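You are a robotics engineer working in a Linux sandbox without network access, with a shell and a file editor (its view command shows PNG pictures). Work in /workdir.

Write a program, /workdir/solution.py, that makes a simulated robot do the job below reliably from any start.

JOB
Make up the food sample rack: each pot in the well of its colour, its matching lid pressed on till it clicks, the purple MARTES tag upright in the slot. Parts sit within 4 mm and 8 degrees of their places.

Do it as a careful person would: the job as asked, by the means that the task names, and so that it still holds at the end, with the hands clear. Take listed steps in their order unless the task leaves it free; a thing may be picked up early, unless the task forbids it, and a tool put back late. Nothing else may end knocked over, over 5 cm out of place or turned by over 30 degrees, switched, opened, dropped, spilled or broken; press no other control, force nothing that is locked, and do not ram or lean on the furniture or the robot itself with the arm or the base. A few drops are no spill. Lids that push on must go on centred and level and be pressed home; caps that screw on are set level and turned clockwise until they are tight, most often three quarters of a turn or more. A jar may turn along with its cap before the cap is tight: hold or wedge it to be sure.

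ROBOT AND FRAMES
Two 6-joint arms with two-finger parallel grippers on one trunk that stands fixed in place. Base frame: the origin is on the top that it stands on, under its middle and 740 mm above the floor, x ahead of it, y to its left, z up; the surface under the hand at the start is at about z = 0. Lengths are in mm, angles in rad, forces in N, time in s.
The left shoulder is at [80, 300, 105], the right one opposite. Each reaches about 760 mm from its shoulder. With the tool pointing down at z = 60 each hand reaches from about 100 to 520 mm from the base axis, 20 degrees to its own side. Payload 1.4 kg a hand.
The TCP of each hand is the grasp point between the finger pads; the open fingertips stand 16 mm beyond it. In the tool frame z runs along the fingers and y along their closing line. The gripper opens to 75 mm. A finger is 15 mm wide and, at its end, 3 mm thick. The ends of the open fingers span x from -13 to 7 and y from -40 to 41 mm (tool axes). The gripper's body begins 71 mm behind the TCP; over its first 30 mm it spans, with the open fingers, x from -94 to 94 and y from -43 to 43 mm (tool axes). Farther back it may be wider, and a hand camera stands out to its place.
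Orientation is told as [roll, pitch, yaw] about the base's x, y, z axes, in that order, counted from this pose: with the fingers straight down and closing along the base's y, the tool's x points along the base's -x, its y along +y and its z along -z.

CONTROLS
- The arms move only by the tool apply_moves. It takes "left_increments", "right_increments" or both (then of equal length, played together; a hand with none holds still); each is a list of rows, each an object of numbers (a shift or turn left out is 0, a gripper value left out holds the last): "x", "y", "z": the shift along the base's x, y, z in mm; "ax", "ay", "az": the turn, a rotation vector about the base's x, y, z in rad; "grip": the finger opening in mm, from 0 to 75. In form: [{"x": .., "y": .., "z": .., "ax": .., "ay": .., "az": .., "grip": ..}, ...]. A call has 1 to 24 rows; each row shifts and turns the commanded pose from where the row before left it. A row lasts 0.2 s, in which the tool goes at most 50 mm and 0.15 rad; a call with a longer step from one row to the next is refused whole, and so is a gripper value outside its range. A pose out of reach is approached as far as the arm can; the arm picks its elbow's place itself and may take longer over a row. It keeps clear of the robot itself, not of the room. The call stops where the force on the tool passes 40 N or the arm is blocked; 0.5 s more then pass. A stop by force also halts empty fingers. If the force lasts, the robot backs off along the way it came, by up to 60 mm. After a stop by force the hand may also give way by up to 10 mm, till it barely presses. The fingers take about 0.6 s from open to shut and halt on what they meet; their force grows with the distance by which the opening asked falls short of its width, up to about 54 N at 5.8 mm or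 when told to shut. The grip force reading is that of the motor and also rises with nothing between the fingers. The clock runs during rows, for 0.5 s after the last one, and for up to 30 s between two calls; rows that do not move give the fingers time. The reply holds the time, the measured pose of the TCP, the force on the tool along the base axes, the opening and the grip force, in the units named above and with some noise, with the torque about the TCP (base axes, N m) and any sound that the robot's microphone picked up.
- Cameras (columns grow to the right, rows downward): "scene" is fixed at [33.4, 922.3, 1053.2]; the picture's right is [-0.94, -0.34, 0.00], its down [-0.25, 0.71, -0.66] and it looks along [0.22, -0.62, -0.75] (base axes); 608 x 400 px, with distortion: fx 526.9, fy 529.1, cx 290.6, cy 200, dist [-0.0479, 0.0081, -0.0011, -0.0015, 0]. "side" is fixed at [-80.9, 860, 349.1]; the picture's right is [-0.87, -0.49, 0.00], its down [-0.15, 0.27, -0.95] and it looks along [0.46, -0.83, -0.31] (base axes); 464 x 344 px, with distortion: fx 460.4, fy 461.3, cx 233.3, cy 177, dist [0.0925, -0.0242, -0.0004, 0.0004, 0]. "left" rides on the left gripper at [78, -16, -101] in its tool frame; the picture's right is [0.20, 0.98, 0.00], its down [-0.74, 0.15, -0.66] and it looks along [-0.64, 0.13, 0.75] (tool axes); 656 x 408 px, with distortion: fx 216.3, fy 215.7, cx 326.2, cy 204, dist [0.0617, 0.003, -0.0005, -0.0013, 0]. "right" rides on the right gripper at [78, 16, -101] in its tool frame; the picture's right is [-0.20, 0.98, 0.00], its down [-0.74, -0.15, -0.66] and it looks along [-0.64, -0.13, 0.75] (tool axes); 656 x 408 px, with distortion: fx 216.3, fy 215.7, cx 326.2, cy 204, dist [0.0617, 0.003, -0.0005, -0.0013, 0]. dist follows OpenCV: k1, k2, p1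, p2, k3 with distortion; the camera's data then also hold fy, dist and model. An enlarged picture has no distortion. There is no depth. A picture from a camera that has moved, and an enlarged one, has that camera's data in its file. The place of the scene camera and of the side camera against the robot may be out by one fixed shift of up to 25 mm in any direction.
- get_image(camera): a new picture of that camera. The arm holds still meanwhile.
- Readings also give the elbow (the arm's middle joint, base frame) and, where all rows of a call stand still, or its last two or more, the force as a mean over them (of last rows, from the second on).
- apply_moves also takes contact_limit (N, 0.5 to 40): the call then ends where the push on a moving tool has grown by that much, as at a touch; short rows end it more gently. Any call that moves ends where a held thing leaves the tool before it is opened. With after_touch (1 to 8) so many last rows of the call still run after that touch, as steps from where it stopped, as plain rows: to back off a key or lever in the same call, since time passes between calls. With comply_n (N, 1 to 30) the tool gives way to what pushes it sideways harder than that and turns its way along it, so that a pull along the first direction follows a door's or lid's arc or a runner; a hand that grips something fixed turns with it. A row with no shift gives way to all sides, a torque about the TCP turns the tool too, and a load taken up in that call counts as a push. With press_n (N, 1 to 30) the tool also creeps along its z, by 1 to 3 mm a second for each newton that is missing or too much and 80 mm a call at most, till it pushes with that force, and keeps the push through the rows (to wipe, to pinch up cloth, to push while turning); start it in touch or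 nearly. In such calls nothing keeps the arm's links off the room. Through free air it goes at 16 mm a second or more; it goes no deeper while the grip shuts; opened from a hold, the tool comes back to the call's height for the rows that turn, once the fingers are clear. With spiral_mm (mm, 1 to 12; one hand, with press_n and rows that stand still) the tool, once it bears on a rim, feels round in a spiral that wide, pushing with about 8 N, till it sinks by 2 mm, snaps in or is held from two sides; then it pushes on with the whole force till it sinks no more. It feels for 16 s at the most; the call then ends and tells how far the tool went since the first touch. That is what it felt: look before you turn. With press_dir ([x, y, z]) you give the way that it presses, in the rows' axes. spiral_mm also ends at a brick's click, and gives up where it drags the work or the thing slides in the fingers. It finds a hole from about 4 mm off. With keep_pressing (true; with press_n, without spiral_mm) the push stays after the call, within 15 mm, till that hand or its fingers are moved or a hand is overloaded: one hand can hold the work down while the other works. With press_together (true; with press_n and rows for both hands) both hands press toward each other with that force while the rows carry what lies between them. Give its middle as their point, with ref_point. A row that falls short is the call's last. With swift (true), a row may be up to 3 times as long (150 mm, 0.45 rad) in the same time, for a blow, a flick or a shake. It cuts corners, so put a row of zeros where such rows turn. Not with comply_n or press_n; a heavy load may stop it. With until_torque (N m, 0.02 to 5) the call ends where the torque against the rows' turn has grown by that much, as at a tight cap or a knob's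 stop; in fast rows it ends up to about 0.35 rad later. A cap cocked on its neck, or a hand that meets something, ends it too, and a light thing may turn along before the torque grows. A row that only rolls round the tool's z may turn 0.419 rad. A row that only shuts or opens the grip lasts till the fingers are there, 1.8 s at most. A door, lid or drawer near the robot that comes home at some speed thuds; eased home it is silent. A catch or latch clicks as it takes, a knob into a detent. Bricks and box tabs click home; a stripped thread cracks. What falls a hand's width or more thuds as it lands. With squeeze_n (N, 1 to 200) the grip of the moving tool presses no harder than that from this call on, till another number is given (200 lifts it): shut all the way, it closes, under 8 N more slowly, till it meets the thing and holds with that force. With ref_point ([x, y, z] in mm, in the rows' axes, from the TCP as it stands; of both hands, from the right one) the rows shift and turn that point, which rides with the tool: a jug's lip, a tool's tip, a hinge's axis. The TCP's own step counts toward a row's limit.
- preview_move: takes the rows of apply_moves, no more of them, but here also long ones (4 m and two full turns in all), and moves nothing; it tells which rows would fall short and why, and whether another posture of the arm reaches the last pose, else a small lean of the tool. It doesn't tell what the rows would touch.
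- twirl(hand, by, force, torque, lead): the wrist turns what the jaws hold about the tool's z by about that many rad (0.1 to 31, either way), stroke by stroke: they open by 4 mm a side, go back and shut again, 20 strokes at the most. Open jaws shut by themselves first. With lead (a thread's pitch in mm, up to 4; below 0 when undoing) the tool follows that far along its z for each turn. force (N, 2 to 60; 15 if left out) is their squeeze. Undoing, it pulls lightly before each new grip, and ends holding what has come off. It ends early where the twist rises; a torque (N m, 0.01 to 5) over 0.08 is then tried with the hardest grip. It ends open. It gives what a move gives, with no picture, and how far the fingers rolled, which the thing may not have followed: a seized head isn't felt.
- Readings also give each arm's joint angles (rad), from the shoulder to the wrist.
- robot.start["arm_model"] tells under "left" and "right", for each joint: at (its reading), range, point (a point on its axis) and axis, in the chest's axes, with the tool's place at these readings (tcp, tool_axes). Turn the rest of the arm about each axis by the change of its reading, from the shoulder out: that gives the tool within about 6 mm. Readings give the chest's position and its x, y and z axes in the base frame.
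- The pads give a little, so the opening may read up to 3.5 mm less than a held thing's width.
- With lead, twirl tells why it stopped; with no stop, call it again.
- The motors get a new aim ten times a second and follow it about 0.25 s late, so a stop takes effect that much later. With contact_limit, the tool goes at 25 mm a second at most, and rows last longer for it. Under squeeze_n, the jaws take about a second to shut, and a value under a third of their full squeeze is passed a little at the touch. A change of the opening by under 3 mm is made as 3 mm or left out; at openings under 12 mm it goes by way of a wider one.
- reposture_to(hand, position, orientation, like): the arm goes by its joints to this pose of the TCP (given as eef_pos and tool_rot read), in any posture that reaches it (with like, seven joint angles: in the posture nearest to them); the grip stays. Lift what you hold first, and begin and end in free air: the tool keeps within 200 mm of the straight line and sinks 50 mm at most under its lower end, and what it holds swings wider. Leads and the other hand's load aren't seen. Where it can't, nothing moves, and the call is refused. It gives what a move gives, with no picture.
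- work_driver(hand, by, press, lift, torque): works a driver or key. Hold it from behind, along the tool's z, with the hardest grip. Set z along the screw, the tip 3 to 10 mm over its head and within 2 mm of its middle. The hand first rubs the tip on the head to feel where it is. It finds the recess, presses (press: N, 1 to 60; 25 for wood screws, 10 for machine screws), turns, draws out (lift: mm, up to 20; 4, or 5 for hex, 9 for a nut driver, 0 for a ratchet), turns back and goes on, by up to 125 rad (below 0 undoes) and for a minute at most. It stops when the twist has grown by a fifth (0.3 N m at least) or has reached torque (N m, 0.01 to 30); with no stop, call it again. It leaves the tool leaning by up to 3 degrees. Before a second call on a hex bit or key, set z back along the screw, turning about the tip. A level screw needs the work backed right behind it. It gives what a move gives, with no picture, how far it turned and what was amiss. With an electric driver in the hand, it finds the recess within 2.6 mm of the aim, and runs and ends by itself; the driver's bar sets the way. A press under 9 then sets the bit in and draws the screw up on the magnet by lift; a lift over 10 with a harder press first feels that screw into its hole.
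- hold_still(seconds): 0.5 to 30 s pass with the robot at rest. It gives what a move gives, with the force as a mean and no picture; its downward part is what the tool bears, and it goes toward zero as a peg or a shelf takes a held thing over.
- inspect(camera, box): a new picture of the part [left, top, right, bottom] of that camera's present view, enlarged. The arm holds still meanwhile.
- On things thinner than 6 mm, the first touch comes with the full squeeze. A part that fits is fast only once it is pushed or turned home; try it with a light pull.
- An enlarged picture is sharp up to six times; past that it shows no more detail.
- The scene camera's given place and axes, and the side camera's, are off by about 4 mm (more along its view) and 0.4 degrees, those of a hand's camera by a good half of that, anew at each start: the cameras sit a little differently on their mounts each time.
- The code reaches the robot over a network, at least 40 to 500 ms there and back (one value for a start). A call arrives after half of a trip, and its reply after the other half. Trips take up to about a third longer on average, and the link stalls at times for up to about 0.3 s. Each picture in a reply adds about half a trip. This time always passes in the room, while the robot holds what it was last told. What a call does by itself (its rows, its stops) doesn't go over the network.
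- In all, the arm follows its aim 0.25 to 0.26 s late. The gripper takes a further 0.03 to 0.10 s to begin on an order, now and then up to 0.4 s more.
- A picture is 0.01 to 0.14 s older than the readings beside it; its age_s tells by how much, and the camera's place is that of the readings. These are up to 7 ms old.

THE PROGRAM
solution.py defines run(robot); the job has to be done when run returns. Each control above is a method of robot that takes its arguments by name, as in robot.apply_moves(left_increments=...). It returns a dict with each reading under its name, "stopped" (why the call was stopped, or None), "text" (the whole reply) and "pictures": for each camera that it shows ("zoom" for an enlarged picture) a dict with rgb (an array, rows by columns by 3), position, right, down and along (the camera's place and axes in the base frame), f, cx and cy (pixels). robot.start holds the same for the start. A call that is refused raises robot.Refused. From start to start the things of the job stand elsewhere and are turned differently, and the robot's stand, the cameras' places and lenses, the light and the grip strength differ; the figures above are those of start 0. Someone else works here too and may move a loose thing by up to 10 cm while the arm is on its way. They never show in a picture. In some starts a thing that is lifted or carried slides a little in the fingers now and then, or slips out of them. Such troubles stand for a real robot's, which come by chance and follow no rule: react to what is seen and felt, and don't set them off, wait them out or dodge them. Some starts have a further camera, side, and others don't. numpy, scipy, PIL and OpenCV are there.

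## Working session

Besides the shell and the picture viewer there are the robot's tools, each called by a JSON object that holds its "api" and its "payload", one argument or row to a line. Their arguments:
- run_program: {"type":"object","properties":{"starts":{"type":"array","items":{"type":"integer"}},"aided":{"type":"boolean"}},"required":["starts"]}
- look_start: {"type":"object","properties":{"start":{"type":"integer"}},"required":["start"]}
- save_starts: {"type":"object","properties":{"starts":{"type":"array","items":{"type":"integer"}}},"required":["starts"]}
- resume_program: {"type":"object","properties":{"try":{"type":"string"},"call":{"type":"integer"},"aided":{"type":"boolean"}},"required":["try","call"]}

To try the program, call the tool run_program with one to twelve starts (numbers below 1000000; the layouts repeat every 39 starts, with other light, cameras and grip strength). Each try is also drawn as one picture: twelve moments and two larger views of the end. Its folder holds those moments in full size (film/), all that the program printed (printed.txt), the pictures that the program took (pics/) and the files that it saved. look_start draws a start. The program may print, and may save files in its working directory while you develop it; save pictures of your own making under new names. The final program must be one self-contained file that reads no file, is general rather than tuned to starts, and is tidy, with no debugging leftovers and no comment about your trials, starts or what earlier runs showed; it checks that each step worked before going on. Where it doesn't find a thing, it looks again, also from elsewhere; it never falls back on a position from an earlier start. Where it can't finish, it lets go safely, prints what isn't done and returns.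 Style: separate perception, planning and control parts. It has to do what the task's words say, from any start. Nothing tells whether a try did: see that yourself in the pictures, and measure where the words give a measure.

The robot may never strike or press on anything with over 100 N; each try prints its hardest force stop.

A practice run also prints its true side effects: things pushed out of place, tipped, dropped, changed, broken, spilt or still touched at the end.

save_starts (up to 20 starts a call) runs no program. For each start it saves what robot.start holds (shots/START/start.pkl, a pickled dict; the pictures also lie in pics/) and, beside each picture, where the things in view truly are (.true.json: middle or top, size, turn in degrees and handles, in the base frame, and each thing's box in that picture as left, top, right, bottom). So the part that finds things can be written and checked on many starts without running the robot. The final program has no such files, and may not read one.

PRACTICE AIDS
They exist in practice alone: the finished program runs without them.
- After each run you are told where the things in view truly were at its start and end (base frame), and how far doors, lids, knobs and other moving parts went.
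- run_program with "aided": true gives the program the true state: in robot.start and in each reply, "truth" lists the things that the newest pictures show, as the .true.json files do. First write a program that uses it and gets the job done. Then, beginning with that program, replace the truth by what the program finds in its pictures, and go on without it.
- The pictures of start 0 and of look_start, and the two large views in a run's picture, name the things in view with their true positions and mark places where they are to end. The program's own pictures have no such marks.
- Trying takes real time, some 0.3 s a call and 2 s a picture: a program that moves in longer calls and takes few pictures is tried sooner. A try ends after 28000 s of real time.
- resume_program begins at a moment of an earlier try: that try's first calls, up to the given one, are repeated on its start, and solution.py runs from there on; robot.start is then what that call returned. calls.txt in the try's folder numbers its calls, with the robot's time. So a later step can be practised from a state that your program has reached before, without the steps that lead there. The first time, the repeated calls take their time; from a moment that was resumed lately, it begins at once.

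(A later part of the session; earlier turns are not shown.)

```bash
cd /workdir; wc -l src/*.py; cat src/a_model.py
```

```text
  354 src/a_model.py
  508 src/b_percep.py
  208 src/c_plan.py
  298 src/d_control.py
  142 src/e_job.py
 1510 total
"""Makes up the food sample rack: pots into their wells, lids pressed on, the purple tag into the slot.

Models      the arms, the hands and the things of the job.
Perception  one filter for the places of the things and the errors of the arms, fed by colour edges
            in the pictures of the hand cameras.
Planning    which hand takes a thing, how it leans and turns, and the way that it goes.
Control     rows for the robot, and the skills made of them.

Lengths are in mm and angles in rad. A pose is a 4 x 4 matrix. "Read" poses are what the motors tell,
"true" poses are those in the map, whose z = 0 is the table.
"""
import contextlib
import copy
import itertools
from collections import Counter, namedtuple

import cv2
import numpy as np
from scipy.spatial import ConvexHull, Delaunay
from scipy.spatial.transform import Rotation

# ======================================================================================================
# Geometry
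# ======================================================================================================

X, Y, Z = np.eye(3)


def turn(vector):
    return cv2.Rodrigues(np.array(vector, float))[0]


def turn_vector(rotation):
    return Rotation.from_matrix(rotation).as_rotvec()


def frame(origin=(0, 0, 0), rotation=np.eye(3)):
    pose = np.eye(4)
    pose[:3, :3], pose[:3, 3] = rotation, origin
    return pose


def upright(origin, yaw):
    return frame(origin, turn(yaw * Z))


def inverse(pose):
    return frame(-pose[:3, :3].T @ pose[:3, 3], pose[:3, :3].T)


def mapped(pose, points):
    return np.asarray(points) @ pose[:3, :3].T + pose[:3, 3]


def raised(pose, by):
    return frame(by * Z) @ pose


def is_near(pose, other, distance, angle):
    change = inverse(other) @ pose
    return np.linalg.norm(change[:3, 3]) < distance and np.linalg.norm(turn_vector(change[:3, :3])) < angle


def heading(vector):
    return np.arctan2(vector[1], vector[0])


def wrapped(angle):
    return (angle + np.pi) % (2 * np.pi) - np.pi


def lean(pose):
    """Angle between a thing's own up and the vertical."""
    return np.arccos(np.clip(pose[2, 2], -1, 1))


def circle(angles):
    return np.c_[np.cos(angles), np.sin(angles), np.zeros(len(angles))]


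def unit(vectors):
    return vectors / np.maximum(np.linalg.norm(vectors, axis=-1, keepdims=True), 1e-9)


# A solid is convex, and given by FACES planes (normal, offset) that are negative inside.
FACES = 14


def box(low, high):
    planes = np.r_[np.c_[np.eye(3), -np.array(high, float)], np.c_[-np.eye(3), low]]
    return np.resize(planes, (FACES, 4))


def cylinder(radius, bottom, top):
    sides = circle(np.linspace(0, 2 * np.pi, FACES - 2, endpoint=False))
    return np.r_[np.c_[sides, np.full(len(sides), -radius)], [[0, 0, 1, -top], [0, 0, -1, bottom]]]


def hull(points):
    return np.resize(np.unique(ConvexHull(points).equations.round(6), axis=0), (FACES, 4))


def gaps(solids, points):
    """Distance from each point to the nearest solid."""
    return (solids[..., :3] @ points.T + solids[..., 3:]).max(1).min(0, initial=np.inf)


def hidden(solids, points, eye, margin):
    """Which points have a solid, grown by the margin, between them and the eye."""
    at_point = solids[..., :3] @ points.T + solids[..., 3:] - margin
    at_eye = solids[..., :3] @ eye[:, None] + solids[..., 3:] - margin
    crossing = at_point / np.where(at_point == at_eye, 1e-9, at_point - at_eye)
    enters = np.where(at_point > at_eye, crossing, 0).max(1).clip(0)
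    leaves = np.where(at_point < at_eye, crossing, 1).min(1).clip(max=1)
    return (enters < leaves).any(0)


# ======================================================================================================
# Models: the robot
# ======================================================================================================

SIDES = {"left": 1, "right": -1}
FOOT = {side: np.array([60., 300. * sign, 0.]) for side, sign in SIDES.items()}
SHOULDER_OUT, SHOULDER_UP, UPPER_ARM, WRIST_LINK = 20., 105., 264., 74.
FOREARM = np.array([245., 0., 60.])
WRIST_TO_TCP = np.array([166.3, 0., -44.])
FLANGE_TO_TOOL = np.array([[0., 0., 1.], [0., 1., 0.], [-1., 0., 0.]])
TOOL_DOWN = np.diag([-1., 1., -1.])
JOINT_LOW = np.array([-2.583, -1.536, 0.035, -1.536, 0.035, -2.059])
JOINT_HIGH = np.array([3.019, 2.059, 3.054, 1.536, 3.107, 2.059])
ELBOW_BENT = 0.55
LINK_WEIGHTS = np.array([12.8, 9.8, 4.4, 8.8])
JOINT_STIFFNESS = np.array([90., 90., 90., 10., 10., 10.])  # N m per rad
WIDE_OPEN, FINGERTIP = 75., 16.


def forward(side, joints):
    """The tool's pose at these joint angles, and the places of shoulder, elbow and the two wrist joints."""
    sign = SIDES[side]
    rotation = turn(-sign * joints[0] * Z)
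    chain = [FOOT[side] + rotation @ [SHOULDER_OUT, 0, SHOULDER_UP]]
    for angle, link in ((joints[1], UPPER_ARM * Z), (joints[2] - np.pi / 2, FOREARM), (joints[3], WRIST_LINK * X)):
        rotation = rotation @ turn(angle * Y)
        chain.append(chain[-1] + rotation @ link)
    rotation = rotation @ turn(sign * (joints[4] - np.pi / 2) * Z) @ turn(-sign * joints[5] * X)
    return frame(chain[-1] + rotation @ WRIST_TO_TCP, rotation @ FLANGE_TO_TOOL), np.array(chain)


def backward(side, tool):
    """Joint angles for the tool's pose; where it is too far, those of the arm stretched toward it."""
    sign = SIDES[side]
    flange = tool[:3, :3] @ FLANGE_TO_TOOL.T
    wrist = tool[:3, 3] - flange @ WRIST_TO_TCP - FOOT[side]
    azimuth = heading(wrist)
    flange = turn(-azimuth * Z) @ flange
    pitch, swing = np.arctan2(-flange[2, 0], flange[0, 0]), np.arcsin(np.clip(flange[1, 0], -1, 1))
    rolled = turn(-swing * Z) @ turn(-pitch * Y) @ flange
    out = np.hypot(*wrist[:2]) - SHOULDER_OUT - WRIST_LINK * np.cos(pitch)
    up = wrist[2] - SHOULDER_UP + WRIST_LINK * np.sin(pitch)
    span = np.hypot(out, up)
    bend = np.arccos(np.clip((UPPER_ARM ** 2 + span ** 2 - FOREARM @ FOREARM) / (2 * UPPER_ARM * span), -1, 1))
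    shoulder = np.arctan2(out, up) - bend
    slope = np.arctan2(UPPER_ARM * np.cos(shoulder) - up, out - UPPER_ARM * np.sin(shoulder))
    slope += np.arctan2(FOREARM[2], FOREARM[0])
    return np.array([-sign * azimuth, shoulder, slope - shoulder + np.pi / 2, pitch - slope,
                     np.pi / 2 + sign * swing, -sign * np.arctan2(rolled[2, 1], rolled[1, 1])])


def gravity_torques(side, joints):
    """What the arm's own weight puts on shoulder, elbow and wrist, in N m."""
    tool, chain = forward(side, joints)
    masses = np.r_[(chain[:-1] + chain[1:]) / 2, [chain[-1] + 60 * tool[:3, 2]]]
    outward = turn(-SIDES[side] * joints[0] * Z) @ X
    return np.array([LINK_WEIGHTS[i:] @ (masses[i:] - chain[i]) @ outward for i in range(3)]) / 1000


def give(side, joints):
    """How far each joint has to be told past its angle for each newton that the fingertips push straight down."""
    def height(angles):
        return mapped(forward(side, angles)[0], FINGERTIP * Z)[2]
    levers = np.array([height(joints + nudge) - height(joints) for nudge in 1e-3 * np.eye(6)])
    return -levers / JOINT_STIFFNESS


# What sets an arm's true pose off its readings. PLAY is the part that changes from move to move.
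BASE_SHIFT, BASE_TURN, OFFSET, SAG, CAMERA_SHIFT, CAMERA_TURN, PLAY = (
    slice(a, b) for a, b in itertools.pairwise((0, 3, 6, 12, 15, 18, 21, 27)))
ERROR_SPREAD = np.r_[12, 5, 5, np.radians([0.4, 1.2, 0.05]),
                     np.radians([0.7, 1.2, 1.5, 2.5, 2.5, 2.5]), np.radians([0.12, 0.2, 1.0]),
                     2.5, 2.5, 2.5, np.radians([0.3, 0.3, 0.3]),
                     np.radians([0.12, 0.05, 0.06, 0.08, 0.08, 0.08])]


def base_error(side, errors):
    return frame(FOOT[side] + errors[BASE_SHIFT], turn(errors[BASE_TURN])) @ frame(-FOOT[side])


def joint_errors(errors, torques):
    return errors[OFFSET] + errors[PLAY] + np.r_[0, errors[SAG] * torques, 0, 0]


def true_pose(side, errors, read):
    joints = backward(side, read)
    joints = joints + joint_errors(errors, gravity_torques(side, joints))
    return base_error(side, errors) @ forward(side, joints)[0]


def read_pose(side, errors, true):
    joints = backward(side, inverse(base_error(side, errors)) @ true)
    torques = gravity_torques(side, joints - errors[OFFSET])
    return forward(side, joints - joint_errors(errors, torques))[0]


def hand_balls(side, opening):
    """Centres and radii of balls that stand for the hand and its camera, in the tool's frame."""
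    balls = [(-44, 0, z, 30) for z in (-100, -130, -160)]
    balls += [(-110, 0, -166, 32), (76, -16 * SIDES[side], -106, 22), (40, -8 * SIDES[side], -115, 12)]
    for sign, (height, thickness) in itertools.product(
            (-1, 1), ((0, 3), (8, 4), (16, 5), (25, 7), (35, 10), (50, 17), (70, 26), (87, 28))):
        for x in np.linspace(7, -5 - 0.93 * height, 2 + height // 15):
            balls.append((x, sign * (opening / 2 + thickness), FINGERTIP - height, 0))
    return np.array(balls, float)


def hand_solids(opening):
    """What the hand hides from its camera, in the tool's frame."""
    corners = np.array([(7, 0, 16), (-5, 0, 16), (7, 3, 16), (-5, 3, 16),
                        (7, 0, -70), (7, 24, -70), (-85, 0, -70), (-85, 24, -70)]) + opening / 2 * Y
    return np.array([hull(corners), hull(corners * [1, -1, 1]), box((-94, -66, -200), (10, 66, -62))])


# The camera's pole and the arms' feet.
FIXTURES = np.array([cylinder(58, 0, 70), cylinder(36, 0, 600)]
                    + [solid @ frame(-foot) for foot in FOOT.values()
                       for solid in (cylinder(42, 0, 140), box((-36, -100, 0), (36, 100, 20)))])


# ======================================================================================================
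# Models: the things. Each has its origin in the middle of its underside.
# ======================================================================================================

# Hue and its tolerance in degrees, least saturation, least brightness.
PAINT = {"red": (359, 11, .45, 40), "orange": (22, 10, .5, 40), "yellow": (46, 12, .45, 40),
         "green": (135, 25, .25, 30), "blue": (220, 18, .33, 40),
         "purple": (265, 20, .35, 30), "pink": (325, 16, .35, 40), "teal": (185, 14, .35, 30)}
FOOD = {"red": (10, 12, .35, 40), "orange": (24, 10, .35, 40), "yellow": (45, 12, .3, 40),
        "green": (112, 28, .25, 12), "blue": (42, 24, .08, 45)}
WELLS = {"orange": (-80, 40), "blue": (0, 40), "red": (80, 40), "green": (-80, -40), "yellow": (0, -40)}
SLOT = (80, -40)

RACK_HALF, RACK_TOP, WELL_FLOOR, RING_INNER, RING_OUTER = (125, 83), 26., 8., 28., 36.
POT_RADIUS, POT_HEIGHT, FOOD_RADIUS, FOOD_TOP = 24.5, 58., 22.4, 51.8
LABEL_RADIUS, LABEL_BOTTOM, LABEL_TOP = 24.7, 19.6, 44.7
LID_RADIUS, LID_HEIGHT, LID_HOME, LID_LOOSE = 27.8, 13.6, 47., 2.
TAG_HALF, TAG_HEIGHT = (2., 27.5), 52.
HOLDER_FLOOR, SLOT_DEPTH, SLOT_MOUTH = 6., 18., 4.

Thing = namedtuple("Thing", "kind colour")
RACK, TAG = Thing("rack", "white"), Thing("tag", "purple")
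POTS = [Thing("pot", colour) for colour in WELLS]
LIDS = [Thing("lid", colour) for colour in WELLS]
THINGS = [RACK, *POTS, *LIDS, TAG, Thing("tag", "pink"), Thing("tag", "teal")]


def pot_of(lid):
    return Thing("pot", lid.colour)


# Where the parts belong: a lid in the frame of its pot, the others in that of the rack.
PLACES = {**{pot: frame((*WELLS[pot.colour], WELL_FLOOR)) for pot in POTS},
          **{lid: frame(LID_HOME * Z) for lid in LIDS},
          TAG: upright((*SLOT, RACK_TOP), np.pi / 2)}


SOLIDS = {
    "rack": np.array([box((-RACK_HALF[0], -RACK_HALF[1], 0), (*RACK_HALF, RACK_TOP)),
                      box((-33, -7, 0), (33, 7, SLOT_DEPTH)) @ inverse(frame((*SLOT, RACK_TOP)))]),
    "pot": np.array([cylinder(POT_RADIUS, 0, POT_HEIGHT)]),
    "lid": np.array([cylinder(LID_RADIUS, 0, LID_HEIGHT)]),
    "tag": np.array([box((-TAG_HALF[0], -TAG_HALF[1], 0), (*TAG_HALF, TAG_HEIGHT))])}
HOLDER_PIECE = np.array([box((-20, -43, -HOLDER_FLOOR), (20, 43, 0)), box((-7, -33, 0), (7, 33, SLOT_DEPTH))])


def edge(points, along, outward, paint):
    """Rows of an outline: a point, the edge's direction, a direction away from the paint, the paint."""
    return np.hstack([np.broadcast_to(part, (len(points), np.shape(part)[-1]))
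                      for part in (points, along, outward, paint)])


AROUND = circle(np.linspace(0, 2 * np.pi, 48, endpoint=False))
TANGENTS = np.cross(Z, AROUND)


def flanks(radius, heights, eye, paint):
    """The two lines where a cylinder turns away from the eye."""
    spread = np.arccos(min(radius / np.hypot(*eye[:2]), 1))
    normals = circle(heading(eye) + np.array([-spread, spread])) if spread > 0.5 else []
    return [edge(radius * normal + np.outer(heights, Z), Z, normal, paint) for normal in normals]


def facing(radius, height, eye):
    return (unit(eye - radius * AROUND - height * Z) * AROUND).sum(1)


def rack_outline(colour, eye):
    return [edge(radius * AROUND + (*well, RACK_TOP), TANGENTS, sign * AROUND, PAINT[name])
            for name, well in WELLS.items() for radius, sign in ((RING_OUTER, 1), (RING_INNER, -1))]


def pot_outline(colour, eye):
    parts = flanks(LABEL_RADIUS, np.linspace(LABEL_BOTTOM + 3, LABEL_TOP - 3, 6), eye, PAINT[colour])
    for height, outward in ((LABEL_BOTTOM, -Z), (LABEL_TOP, Z)):
        label = edge(LABEL_RADIUS * AROUND + height * Z, TANGENTS, outward, PAINT[colour])
        parts.append(label[facing(LABEL_RADIUS, height, eye) > 0.15])
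    food = edge(FOOD_RADIUS * AROUND + FOOD_TOP * Z, TANGENTS, AROUND, FOOD[colour])
    return parts + [food[(facing(FOOD_RADIUS, FOOD_TOP, eye) < 0) & (eye[2] > FOOD_TOP)]]


def lid_rim(colour, eye, height, normal):
    """The part of a rim that is on the lid's outline. Its face looks the paler, the flatter it is seen."""
    side, steepness = facing(LID_RADIUS, height, eye), unit(eye - height * Z) @ normal
    paint = np.multiply(PAINT[colour], [1, 1, np.clip(1.6 * steepness - 0.1, 0.25, 1) if steepness > 0 else 1, 1])
    rim = edge(LID_RADIUS * AROUND + height * Z, TANGENTS, unit(AROUND + normal), paint)
    return rim[side < -0.03 if steepness > 0 else side > 0.05]


def lid_outline(colour, eye):
    sides = flanks(LID_RADIUS, np.linspace(3, LID_HEIGHT - 3, 3), eye, PAINT[colour])
    return sides + [lid_rim(colour, eye, LID_HEIGHT, Z)]


def skirt_outline(colour, eye):
    """A lid's lower rim, which doesn't show against the label of its pot."""
    return [lid_rim(colour, eye, 0, -Z)]


def tag_outline(colour, eye):
    half, middle, parts = np.array([*TAG_HALF, TAG_HEIGHT / 2]), TAG_HEIGHT / 2 * Z, []
    for along, first, second in ((Y, X, Z), (Z, X, Y)):
        steps = np.outer(np.linspace(-0.85, 0.85, 14), along * half)
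        for a, b in itertools.product((first, -first), (second, -second)):
            corner = middle + (a + b) * half
            if ((eye - corner) @ a) * ((eye - corner) @ b) < 0:
                parts.append(edge(corner + steps, along, unit(a + b), PAINT[colour]))
    return parts


def slot_outline(colour, eye):
    """Where a standing tag goes out of sight in its slot."""
    mouth = np.outer(np.linspace(-0.85, 0.85, 14), TAG_HALF[1] * Y) + (np.sign(eye[0]) * SLOT_MOUTH, 0, SLOT_DEPTH)
    return [edge(mouth, Y, -Z, PAINT[colour])] if abs(eye[0]) > 0.6 * eye[2] else []


OUTLINES = {"rack": rack_outline, "pot": pot_outline, "lid": lid_outline, "tag": tag_outline}
```

```bash
cd /workdir; cat src/b_percep.py
```

```text
# ======================================================================================================
# Perception
# ======================================================================================================

def painted(hsv, paint):
    hue, tolerance, saturation, brightness = paint
    return ((np.abs((hsv[..., 0] - hue + 180) % 360 - 180) < tolerance)
            & (hsv[..., 1] > saturation) & (hsv[..., 2] > brightness))


def camera_pose(picture):
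    axes = np.c_[picture["right"], picture["down"], picture["along"]]
    return frame(picture["position"], Rotation.from_matrix(axes).as_matrix())


class View:
    """A picture of a hand camera, with its colour cast taken out."""

    def __init__(self, side, picture, mount, opening):
        self.side, self.mount, self.opening = side, mount, opening
        self.read = camera_pose(picture) @ inverse(mount)
        self.focal = np.array([picture["f"], picture.get("fy", picture["f"])])
        self.centre = np.array([picture["cx"], picture["cy"]])
        self.distortion = np.array(picture.get("dist", np.zeros(5)), float)
        rgb = picture["rgb"].astype(np.float32)
        self.size = np.array(rgb.shape[1::-1])
        self.rgb = rgb / self._cast(rgb[::4, ::4].reshape(-1, 3))
        self.hsv = cv2.cvtColor(cv2.GaussianBlur(self.rgb, (0, 0), 0.7), cv2.COLOR_RGB2HSV)

    @staticmethod
    def _cast(pixels):
        top = pixels.max(1)
        greys = pixels[(pixels.min(1) > 0.75 * top) & (top > 90) & (top < 220)]
        return np.median(greys / greys.mean(1, keepdims=True), 0) if len(greys) > 200 else np.float32(1)

    def project(self, points):
        """Pixels of points in the camera's frame."""
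        x, y = np.clip(points[:, :2] / np.maximum(points[:, 2:], 1e-3), -3, 3).T
        k1, k2, p1, p2, k3 = self.distortion
        r2 = x * x + y * y
        gain = 1 + r2 * (k1 + r2 * (k2 + r2 * k3))
        return self.centre + self.focal * np.c_[x * gain + 2 * p1 * x * y + p2 * (r2 + 2 * x * x),
                                                y * gain + 2 * p2 * x * y + p1 * (r2 + 2 * y * y)]

    def rays(self, pixels):
        matrix = np.array([[self.focal[0], 0, self.centre[0]], [0, self.focal[1], self.centre[1]], [0, 0, 1]])
        flat = cv2.undistortPoints(np.array(pixels, float).reshape(-1, 1, 2), matrix, self.distortion)[:, 0]
        return np.c_[flat, np.ones(len(flat))]

    def contains(self, pixels):
        return ((pixels > 4) & (pixels < self.size - 5)).all(1)

    def blobs(self, paint):
        """The convex outlines of the patches of one paint."""
        mask = cv2.morphologyEx(np.uint8(painted(self.hsv, paint)), cv2.MORPH_CLOSE, np.ones((3, 3)))
        contours = cv2.findContours(mask, cv2.RETR_EXTERNAL, cv2.CHAIN_APPROX_SIMPLE)[0]
        return [cv2.convexHull(contour)[:, 0] for contour in contours if cv2.contourArea(contour) > 25]

    def find_edges(self, pixels, normals, paints, window):
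        """How far along each normal the paint ends, in pixels; nan where it doesn't within the window."""
        steps = np.arange(-np.ceil(window) - 2, np.ceil(window) + 2.1, 0.5)
        lines = np.float32(pixels[:, None] + normals[:, None] * steps[:, None])
        colours = cv2.remap(self.rgb, lines, None, cv2.INTER_LINEAR, borderMode=cv2.BORDER_REPLICATE)
        inside = painted(cv2.cvtColor(colours, cv2.COLOR_RGB2HSV), paints.T[..., None])
        change = np.linalg.norm(colours[:, 5:-1] - colours[:, 1:-5], axis=2)
        before, here, after = change[:, :-2], change[:, 1:-1], change[:, 2:]
        score = here * (here >= before) * (here >= after) * np.exp(-0.5 * (steps[4:-4] / window) ** 2)
        score *= (inside[:, :-8] | inside[:, 1:-7]) * (1 - 0.8 * inside[:, 8:])
        best = np.arange(len(pixels)), score.argmax(1)
        peak = 0.25 * (before - after)[best] / np.minimum((before - 2 * here + after)[best], -1e-6)
        return np.where(score[best] > 8, steps[4:-4][best[1]] + peak, np.nan)


ARM_STATES = len(ERROR_SPREAD)
STATES = len(SIDES) * ARM_STATES + 6 * len(THINGS)
ARM_SLOT = {side: slice(i * ARM_STATES, (i + 1) * ARM_STATES) for i, side in enumerate(SIDES)}
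THING_SLOT = {thing: slice(STATES - 6 * (i + 1), STATES - 6 * i) for i, thing in enumerate(THINGS)}


# Spreads of a thing's six states. A held thing's y is the fingers' closing line.
ON_TABLE = (60, 60, 0.15, 0.002, 0.002, 0.5)
SIGHTED = (6, 6, 0.15, 0.002, 0.002, 0.1)
SET_DOWN = (1, 1, 0.3, 0.008, 0.008, 0.02)
ASKEW = (4, 4, 4, 0.15, 0.15, 0.1)
DRIFT = (0.1, 0.1, 0, 0, 0, 0)
GRIPPED = (1, 0.4, 1, 0.01, 0.02, 0.01)
CREEP = (0.2, 0.05, 0.2, 0.001, 0.005, 0.001)
SLID = (6, 2, 6, 0.05, 0.2, 0.05)


def twist(change):
    return np.r_[change[:3, 3], turn_vector(change[:3, :3])]


def twist_about(pose):
    """Takes a shift along the pose's axes and a turn about its origin to a twist about the map's origin."""
    rotation = pose[:3, :3]
    return np.block([[rotation, np.cross(pose[:3, 3], rotation.T).T], [np.zeros((3, 3)), rotation]])


class Belief:
    """The arms' errors and the things' poses, with their joint covariance.

    The pose of a held thing is in its tool's frame. A thing's states are a shift and a turn in its own frame.
    """

    def __init__(self):
        self.errors = {side: np.zeros(ARM_STATES) for side in SIDES}
        self.poses, self.holders = {}, {}
        self.covariance = np.diag(np.r_[np.tile(ERROR_SPREAD, len(SIDES)), np.zeros(6 * len(THINGS))] ** 2)

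    def shifted(self, step=np.zeros(STATES)):
        other = copy.copy(self)
        other.errors = {side: self.errors[side] + step[slot] for side, slot in ARM_SLOT.items()}
        other.poses = {thing: pose @ frame(step[THING_SLOT[thing]][:3], turn(step[THING_SLOT[thing]][3:]))
                       for thing, pose in self.poses.items()}
        other.holders, other.covariance = dict(self.holders), self.covariance.copy()
        return other

    def _restart(self, states, spread):
        self.covariance[states, :] = self.covariance[:, states] = 0
        self.covariance[states, states] = np.diag(np.square(spread))

    def put(self, thing, pose, spread, holder=None):
        self.forget(thing)
        self.poses[thing] = pose
        if holder:
            self.holders[thing] = holder
        self._restart(THING_SLOT[thing], spread)

    def forget(self, thing):
        self.poses.pop(thing, None)
        self.holders.pop(thing, None)

    def loosen(self, thing, spread):
        self.covariance[THING_SLOT[thing], THING_SLOT[thing]] += np.diag(np.square(spread))

    def loosen_arm(self, side):
        spread = 0.3 * ERROR_SPREAD
        spread[CAMERA_SHIFT] = spread[CAMERA_TURN] = 0
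        self.covariance[ARM_SLOT[side], ARM_SLOT[side]] += np.diag(spread ** 2)

    def surprise(self, other, side):
        """The squared distance of another belief's arm errors from these, in standard deviations."""
        change = other.errors[side] - self.errors[side]
        return change @ np.linalg.solve(self.covariance[ARM_SLOT[side], ARM_SLOT[side]], change)

    def renew_play(self, side):
        self.errors[side][PLAY] = 0
        first = ARM_SLOT[side].start
        self._restart(slice(first + PLAY.start, first + PLAY.stop), ERROR_SPREAD[PLAY])

    def frames(self, view, nudge=0):
        """True poses of the tool and of the camera when the picture was taken."""
        errors = self.errors[view.side] + nudge
        tool = true_pose(view.side, errors, view.read)
        return tool, tool @ frame(errors[CAMERA_SHIFT]) @ view.mount @ frame(rotation=turn(errors[CAMERA_TURN]))

    def place(self, thing, tool):
        return tool @ self.poses[thing] if thing in self.holders else self.poses[thing]

    def goal(self, part):
        """Where a part belongs; None while that isn't known."""
        base = self.poses.get(pot_of(part) if part.kind == "lid" else RACK)
        return base @ PLACES[part] if base is not None and part in PLACES else None

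    def is_home(self, part):
        if part in self.holders or part not in self.poses or self.goal(part) is None:
            return False
        offset = inverse(self.goal(part)) @ self.poses[part]
        return np.hypot(*offset[:2, 3]) < 4.5 and abs(offset[2, 3]) < 3.5 and lean(offset) < 0.1

    def is_on_rack(self, thing):
        if thing == RACK or thing in self.holders or not {thing, RACK} <= self.poses.keys():
            return False
        return (np.abs((inverse(self.poses[RACK]) @ self.poses[thing])[:2, 3]) < RACK_HALF).all()

    def is_covered(self, thing):
        """Whether this is a pot in its well that its lid hides for the most part."""
        lid = Thing("lid", thing.colour)
        return thing.kind == "pot" and self.is_home(thing) and (lid in self.holders or self.is_on_rack(lid))

    def is_slotted(self, thing):
        return thing.kind == "tag" and thing not in self.holders and lean(self.poses[thing]) < 0.3

    def outline(self, thing, eye):
        shapes = [OUTLINES[thing.kind]]
        if self.is_slotted(thing):
            shapes.append(slot_outline)
        if thing.kind == "lid" and not self.is_on_rack(thing):
            shapes.append(skirt_outline)
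        return np.vstack([np.zeros((0, 13))] + [part for shape in shapes for part in shape(thing.colour, eye)])

    def solids(self, but=()):
        """What stands on the table, with the piece of the holder under each tag that is in it."""
        solids = [FIXTURES]
        for thing, pose in self.poses.items():
            if thing not in but and thing not in self.holders:
                solids.append(SOLIDS[thing.kind] @ inverse(pose))
            if self.is_slotted(thing) and not self.is_on_rack(thing):
                solids.append(HOLDER_PIECE @ inverse(pose))
        return np.concatenate(solids)


class Support(namedtuple("Support", "points share matched")):
    """Points of a thing's outline that should show, their share of the whole, and the share of them found."""

    @property
    def in_view(self):
        return self.points >= 14

    @property
    def confirmed(self):
        return self.in_view and self.matched >= 0.55

    @property
    def doubted(self):
        return self.in_view and not self.confirmed

    @property
    def refuted(self):
        return self.in_view and self.matched < 0.35

    @property
    def convincing(self):
        return self.points >= 24 and self.share > 0.4 and self.matched >= 0.7


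class EdgeFit:
    """Corrects a belief by the outlines of things in one picture: an iterated Kalman step."""

    EDGE_NOISE, NARROW_WINDOW, FARTHEST = 0.5, 2.5, 650.

    def __init__(self, view, belief):
        self.view = view
        self.hand = hand_solids(view.opening)
        self.tool_motion, self.camera_motion = np.zeros((2, 6, STATES))
        tool, camera = belief.frames(view)
        for i, nudge in enumerate(1e-5 * np.eye(ARM_STATES), ARM_SLOT[view.side].start):
            nudged_tool, nudged_camera = belief.frames(view, nudge)
            self.tool_motion[:, i] = 1e5 * twist(nudged_tool @ inverse(tool))
            self.camera_motion[:, i] = 1e5 * twist(nudged_camera @ inverse(camera))

    def motion(self, belief, thing, pose):
        """The thing's twist against the camera, per unit of each state."""
        motion = self.tool_motion * (thing in belief.holders) - self.camera_motion
        motion[:, THING_SLOT[thing]] = twist_about(pose)
        return motion

    def outline(self, belief, thing, tool, camera):
        """The part of the outline that should show: pixels, normals, paints, and pixels moved per twist."""
        view, pose, eye = self.view, belief.place(thing, tool), camera[:3, 3]
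        rows = belief.outline(thing, mapped(inverse(pose), eye))
        whole, points = max(len(rows), 1), mapped(pose, rows[:, :3])
        seen = mapped(inverse(camera), points)
        keep = view.contains(view.project(seen)) & (np.linalg.norm(seen, axis=1) < self.FARTHEST)
        if keep.any():
            solids = [belief.solids(but=[thing]), self.hand @ inverse(tool)]
            solids += [SOLIDS[other.kind] @ inverse(tool @ belief.poses[other])
                       for other, side in belief.holders.items() if other != thing and side == view.side]
            keep[keep] = ~hidden(np.concatenate(solids), (points + 4 * unit(eye - points))[keep], eye, 1.2)
        rows, points, seen = rows[keep], points[keep], seen[keep]
        pixels = view.project(seen)
        slopes = np.stack([(view.project(seen + 0.01 * axis) - pixels) / 0.01 for axis in camera[:3, :3]], 2)
        along = unit(np.einsum("nij,nj->ni", slopes, rows[:, 3:6] @ pose[:3, :3].T))
        normals = along[:, ::-1] * [1, -1]
        gradients = np.einsum("ni,nij->nj", normals, slopes)
        signs = np.sign((gradients * (rows[:, 6:9] @ pose[:3, :3].T)).sum(1))[:, None]
        normals, gradients = normals * signs, gradients * signs
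        return pixels, normals, rows[:, 9:], np.c_[gradients, np.cross(points, gradients)], len(rows) / whole

    def first_window(self, belief, thing, levers, motion):
        spread = np.sqrt(((levers @ (motion @ belief.covariance @ motion.T)) * levers).sum(1).max())
        scale = np.median(np.linalg.norm(levers[:, :3], axis=1))
        return max(min(3 * spread, (24 if thing == RACK else 15) * scale), 4)

    def run(self, prior, things, start=None):
        """The corrected belief, and the support that each thing has in it."""
        step = np.zeros(STATES) if start is None else start
        windows, supports, settled = {}, {}, 0
        while settled < 2:
            belief = prior.shifted(step)
            tool, camera = belief.frames(self.view)
            information, pull = np.zeros((STATES, STATES)), np.zeros(STATES)
            for thing in things:
                pixels, normals, paints, levers, share = self.outline(belief, thing, tool, camera)
                supports[thing] = Support(len(pixels), share, 0.)
                if not supports[thing].in_view:
                    windows[thing] = self.NARROW_WINDOW
                    continue
                motion = self.motion(belief, thing, belief.place(thing, tool))
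                if thing in windows:
                    windows[thing] = max(0.7 * windows[thing], self.NARROW_WINDOW)
                else:
                    windows[thing] = self.first_window(prior, thing, levers, motion)
                misses = self.view.find_edges(pixels, normals, paints, windows[thing])
                found = np.isfinite(misses)
                misses, levers = misses[found], levers[found]
                noise = self.EDGE_NOISE * windows[thing] / self.NARROW_WINDOW
                weights = 1 / (noise ** 2 + misses ** 2 / 1.5)
                information += motion.T @ (levers.T * weights @ levers) @ motion
                pull += motion.T @ (levers.T @ (weights * misses))
                supports[thing] = Support(len(pixels), share, np.sum(np.abs(misses) < 1) / len(pixels))
            covariance = np.linalg.solve(np.eye(STATES) + prior.covariance @ information, prior.covariance)
            step = covariance @ (pull + information @ step)
            settled += all(window <= self.NARROW_WINDOW for window in windows.values())
        belief = prior.shifted(step)
        belief.covariance = (covariance + covariance.T) / 2
        return belief, supports

    def explain(self, prior, thing, found):
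        """The step by which the prior agrees with where a thing was found; None if the thing has been moved."""
        marks = [(*well, RACK_TOP) for well in WELLS.values()] if thing == RACK else [10 * Z]
        expected = mapped(prior.poses[thing], marks)
        seen = mapped(prior.frames(self.view)[1] @ inverse(found.frames(self.view)[1]) @ found.poses[thing], marks)
        levers = np.vstack([np.c_[np.eye(3), np.cross(point, np.eye(3))] for point in expected])
        slopes = levers @ self.motion(prior, thing, prior.poses[thing])
        miss = (seen - expected).ravel()
        weighted = np.linalg.solve(slopes @ prior.covariance @ slopes.T + 4 * np.eye(len(miss)), miss)
        return prior.covariance @ slopes.T @ weighted if miss @ weighted < 30 else None


def patches(view, camera, colour, height):
    """Where the patches of a paint lie if they are at this height: their middles and their outlines."""
    for blob in view.blobs(PAINT[colour]):
        rays = view.rays(blob) @ camera[:3, :3].T
        moments = cv2.moments(blob)
        middle = camera[:3, :3] @ view.rays([moments["m10"] / moments["m00"], moments["m01"] / moments["m00"]])[0]
        if unit(middle)[2] < -0.2:
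            reach = (height - camera[2, 3]) / middle[2]
            yield camera[:3, 3] + reach * middle, camera[:3, 3] + reach * rays


def rack_guesses(view, camera):
    """Poses of the rack from pairs of ring-sized patches, each after the count of patches that it explains."""
    rings = [(colour, middle[:2]) for colour in WELLS for middle, outline in patches(view, camera, colour, RACK_TOP)
             if 45 < np.linalg.norm(np.ptp(outline, axis=0)) < 170]
    guesses = []
    for (first, a), (second, b) in itertools.combinations(rings, 2):
        span = np.subtract(WELLS[second], WELLS[first])
        if first != second and 0.75 < np.linalg.norm(b - a) / np.linalg.norm(span) < 1.33:
            rotation = turn((heading(b - a) - heading(span)) * Z)
            origin = (a + b - rotation[:2, :2] @ np.add(WELLS[first], WELLS[second])) / 2
            misses = [np.linalg.norm(origin + rotation[:2, :2] @ WELLS[colour] - middle) for colour, middle in rings]
            guesses.append((sum(max(1 - miss / 30, 0) for miss in misses), frame((*origin, 0), rotation)))
    return [guess for guess in sorted(guesses, key=lambda guess: -guess[0])[:3] if guess[0] > 2]


def part_guesses(view, camera, thing):
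    """Poses of a pot, lid or tag from each patch of its paint that has about the right width."""
    height = {"pot": (LABEL_BOTTOM + LABEL_TOP) / 2, "lid": LID_HEIGHT * 0.6,
              "tag": HOLDER_FLOOR + (SLOT_DEPTH + TAG_HEIGHT) / 2}[thing.kind]
    for middle, outline in patches(view, camera, thing.colour, height):
        away = unit((middle - camera[:3, 3]) * [1, 1, 0])
        width = np.ptp(outline @ np.cross(Z, away))
        if not 20 < width < 75 or min(np.linalg.norm(middle - foot) for foot in FOOT.values()) > 680:
            continue
        if thing.kind == "tag":
            for yaw in heading(away) + np.array([0, -0.6, 0.6]):
                yield frame((*middle[:2], HOLDER_FLOOR), turn(yaw * Z))
        else:
            yield frame(middle * [1, 1, 0] + (10 if thing.kind == "pot" else 0) * away)


def quality(supports):
    shares = [support.matched for support in supports.values() if support.in_view]
    return np.mean(shares) if shares else 1.


class Perception:
    """Keeps the belief up to date: follows the things that it knows and looks for the others."""

    PUSHED_AT_MOST = 130.

    def __init__(self):
        self.belief = Belief()
        self.viewpoints = {thing: [] for thing in THINGS}
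        self.last_places, self.unchecked = {}, set()
        self.table = [foot[:2] for foot in FOOT.values()]

    def is_sure_of(self, thing):
        """Whether the thing has been seen from two places, as a drawing of it wouldn't be."""
        places = self.viewpoints[thing]
        return thing in self.belief.poses and len(places) > 1 and np.linalg.norm(np.ptp(places, axis=0)) > 40

    def knows(self, thing):
        return self.is_sure_of(thing) and thing not in self.unchecked

    def lose(self, part, tool):
        """Notes that a part has left the tool, and is somewhere under it."""
        self.last_places[part] = self.belief.place(part, tool)[:3, 3] * [1, 1, 0]
        self.belief.forget(part)

    def survey(self, views):
        """Takes in many pictures; first those that show the rack, which tells the arms' errors best."""
        def rack_score(view):
            return max([score for score, _ in rack_guesses(view, self.belief.frames(view)[1])], default=0)
        for view in sorted(views, key=rack_score, reverse=True):
            self.observe(view)

    def observe(self, view):
        """Takes in a picture, and tells the support that each known thing has in it."""
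        prior = self.belief
        prior.renew_play(view.side)
        for thing in prior.poses:
            prior.loosen(thing, CREEP if thing in prior.holders else DRIFT)
        fit = EdgeFit(view, prior)
        self.belief, supports = self._follow(fit, prior)
        if quality(supports) < 0.7:
            prior.loosen_arm(view.side)
            looser, looser_supports = self._follow(fit, prior)
            if quality(looser_supports) > quality(supports) + 0.15:
                self.belief, supports = looser, looser_supports
        for thing in THINGS[1:]:
            if supports[thing].doubted and not self.is_sure_of(thing):
                self.belief.forget(thing)
        for thing in itertools.filterfalse(self.belief.is_covered, THINGS):
            held = thing in self.belief.holders
            if (held or self.belief.is_on_rack(thing)) and supports[thing].in_view and supports[thing].matched < 0.7:
                self._refit(fit, thing, supports)
            if not (held or supports[thing].confirmed):
                self._detect(fit, thing, supports)
        tool, camera = self.belief.frames(view)
        for thing in THINGS:
            if supports[thing].confirmed:
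                self.viewpoints[thing].append(camera[:3, 3])
                self.last_places[thing] = self.belief.place(thing, tool)[:3, 3]
                self.unchecked.discard(thing)
                if self.is_sure_of(thing) and thing not in self.belief.holders:
                    self.table.append(self.last_places[thing][:2])
        return supports

    @staticmethod
    def _follow(fit, prior):
        """Fits the known things, and again without those that don't match."""
        things = [thing for thing in prior.poses if prior.holders.get(thing, fit.view.side) == fit.view.side]
        supports = dict.fromkeys(THINGS, Support(0, 0, 0))
        while True:
            belief, latest = fit.run(prior, things)
            supports.update(latest)
            if not any(support.doubted for support in latest.values()):
                return belief, supports
            things = [thing for thing in things if latest[thing].confirmed]

    def _refit(self, fit, thing, supports):
        """Tries whether a held thing has slid in the fingers, or one on the rack stands askew."""
        before, held = self.belief, thing in self.belief.holders
        for drop in (0, 10, 20) if held and thing.kind != "lid" else (0,):
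            trial = before.shifted()
            trial.poses[thing] = before.poses[thing] @ frame(-drop * Z)
            trial.loosen(thing, SLID if held else ASKEW)
            trial, support = fit.run(trial, [thing])
            if support[thing].convincing and support[thing].matched > supports[thing].matched + 0.15:
                self.belief, supports[thing] = trial, support[thing]

    def _guesses(self, view, thing, supports):
        """Poses that a thing may have, each with its spread."""
        camera = self.belief.frames(view)[1]
        if thing == RACK:
            yield from ((pose, ON_TABLE) for _, pose in rack_guesses(view, camera))
            return
        taken = self.belief.solids(but=[other for other in THINGS if not supports[other].confirmed])
        for pose in part_guesses(view, camera, thing):
            if thing.kind == "tag" or gaps(taken, pose[None, :3, 3] + 5 * Z)[0] > 5:
                yield pose, ON_TABLE
        goal = self.belief.goal(thing)
        if thing not in self.belief.poses and goal is not None and self._was_near(thing, goal):
            yield goal, SET_DOWN

    def _was_near(self, thing, pose):
        return np.linalg.norm(pose[:3, 3] - self.last_places.get(thing, np.inf)) < self.PUSHED_AT_MOST

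    def _best_guess(self, fit, thing, supports):
        best = None, Support(0, 0, 0)
        for guess, spread in self._guesses(fit.view, thing, supports):
            trial = self.belief.shifted()
            trial.put(thing, guess, spread)
            trial, support = fit.run(trial, [thing])
            plausible = self.belief.surprise(trial, fit.view.side) < (40 if thing == RACK else 15)
            if plausible and support[thing].convincing and support[thing].matched > best[1].matched:
                best = trial, support[thing]
        return best

    def _detect(self, fit, thing, supports):
        found, support = self._best_guess(fit, thing, supports)
        if found is None:
            return
        sure = self.is_sure_of(thing)
        step = fit.explain(self.belief, thing, found) if sure or thing == RACK and RACK in self.belief.poses else None
        if step is not None:
            same, same_support = fit.run(self.belief, [thing], step)
            if same_support[thing].matched > support.matched - 0.1:
                self.belief, supports[thing] = same, same_support[thing]
                return
        if sure and not (self._was_near(thing, found.poses[thing])
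                         and (supports[thing].in_view or support.matched > 0.85)):
            return
        if not sure:
            self.viewpoints[thing] = []
        supports[thing] = support
        if thing != RACK:
            self.belief.put(thing, found.poses[thing], SIGHTED)
            return
        for part in filter(self.belief.is_on_rack, self.belief.poses):
            found.put(part, found.poses[RACK] @ inverse(self.belief.poses[RACK]) @ found.poses[part], SET_DOWN)
        self.belief = found
```

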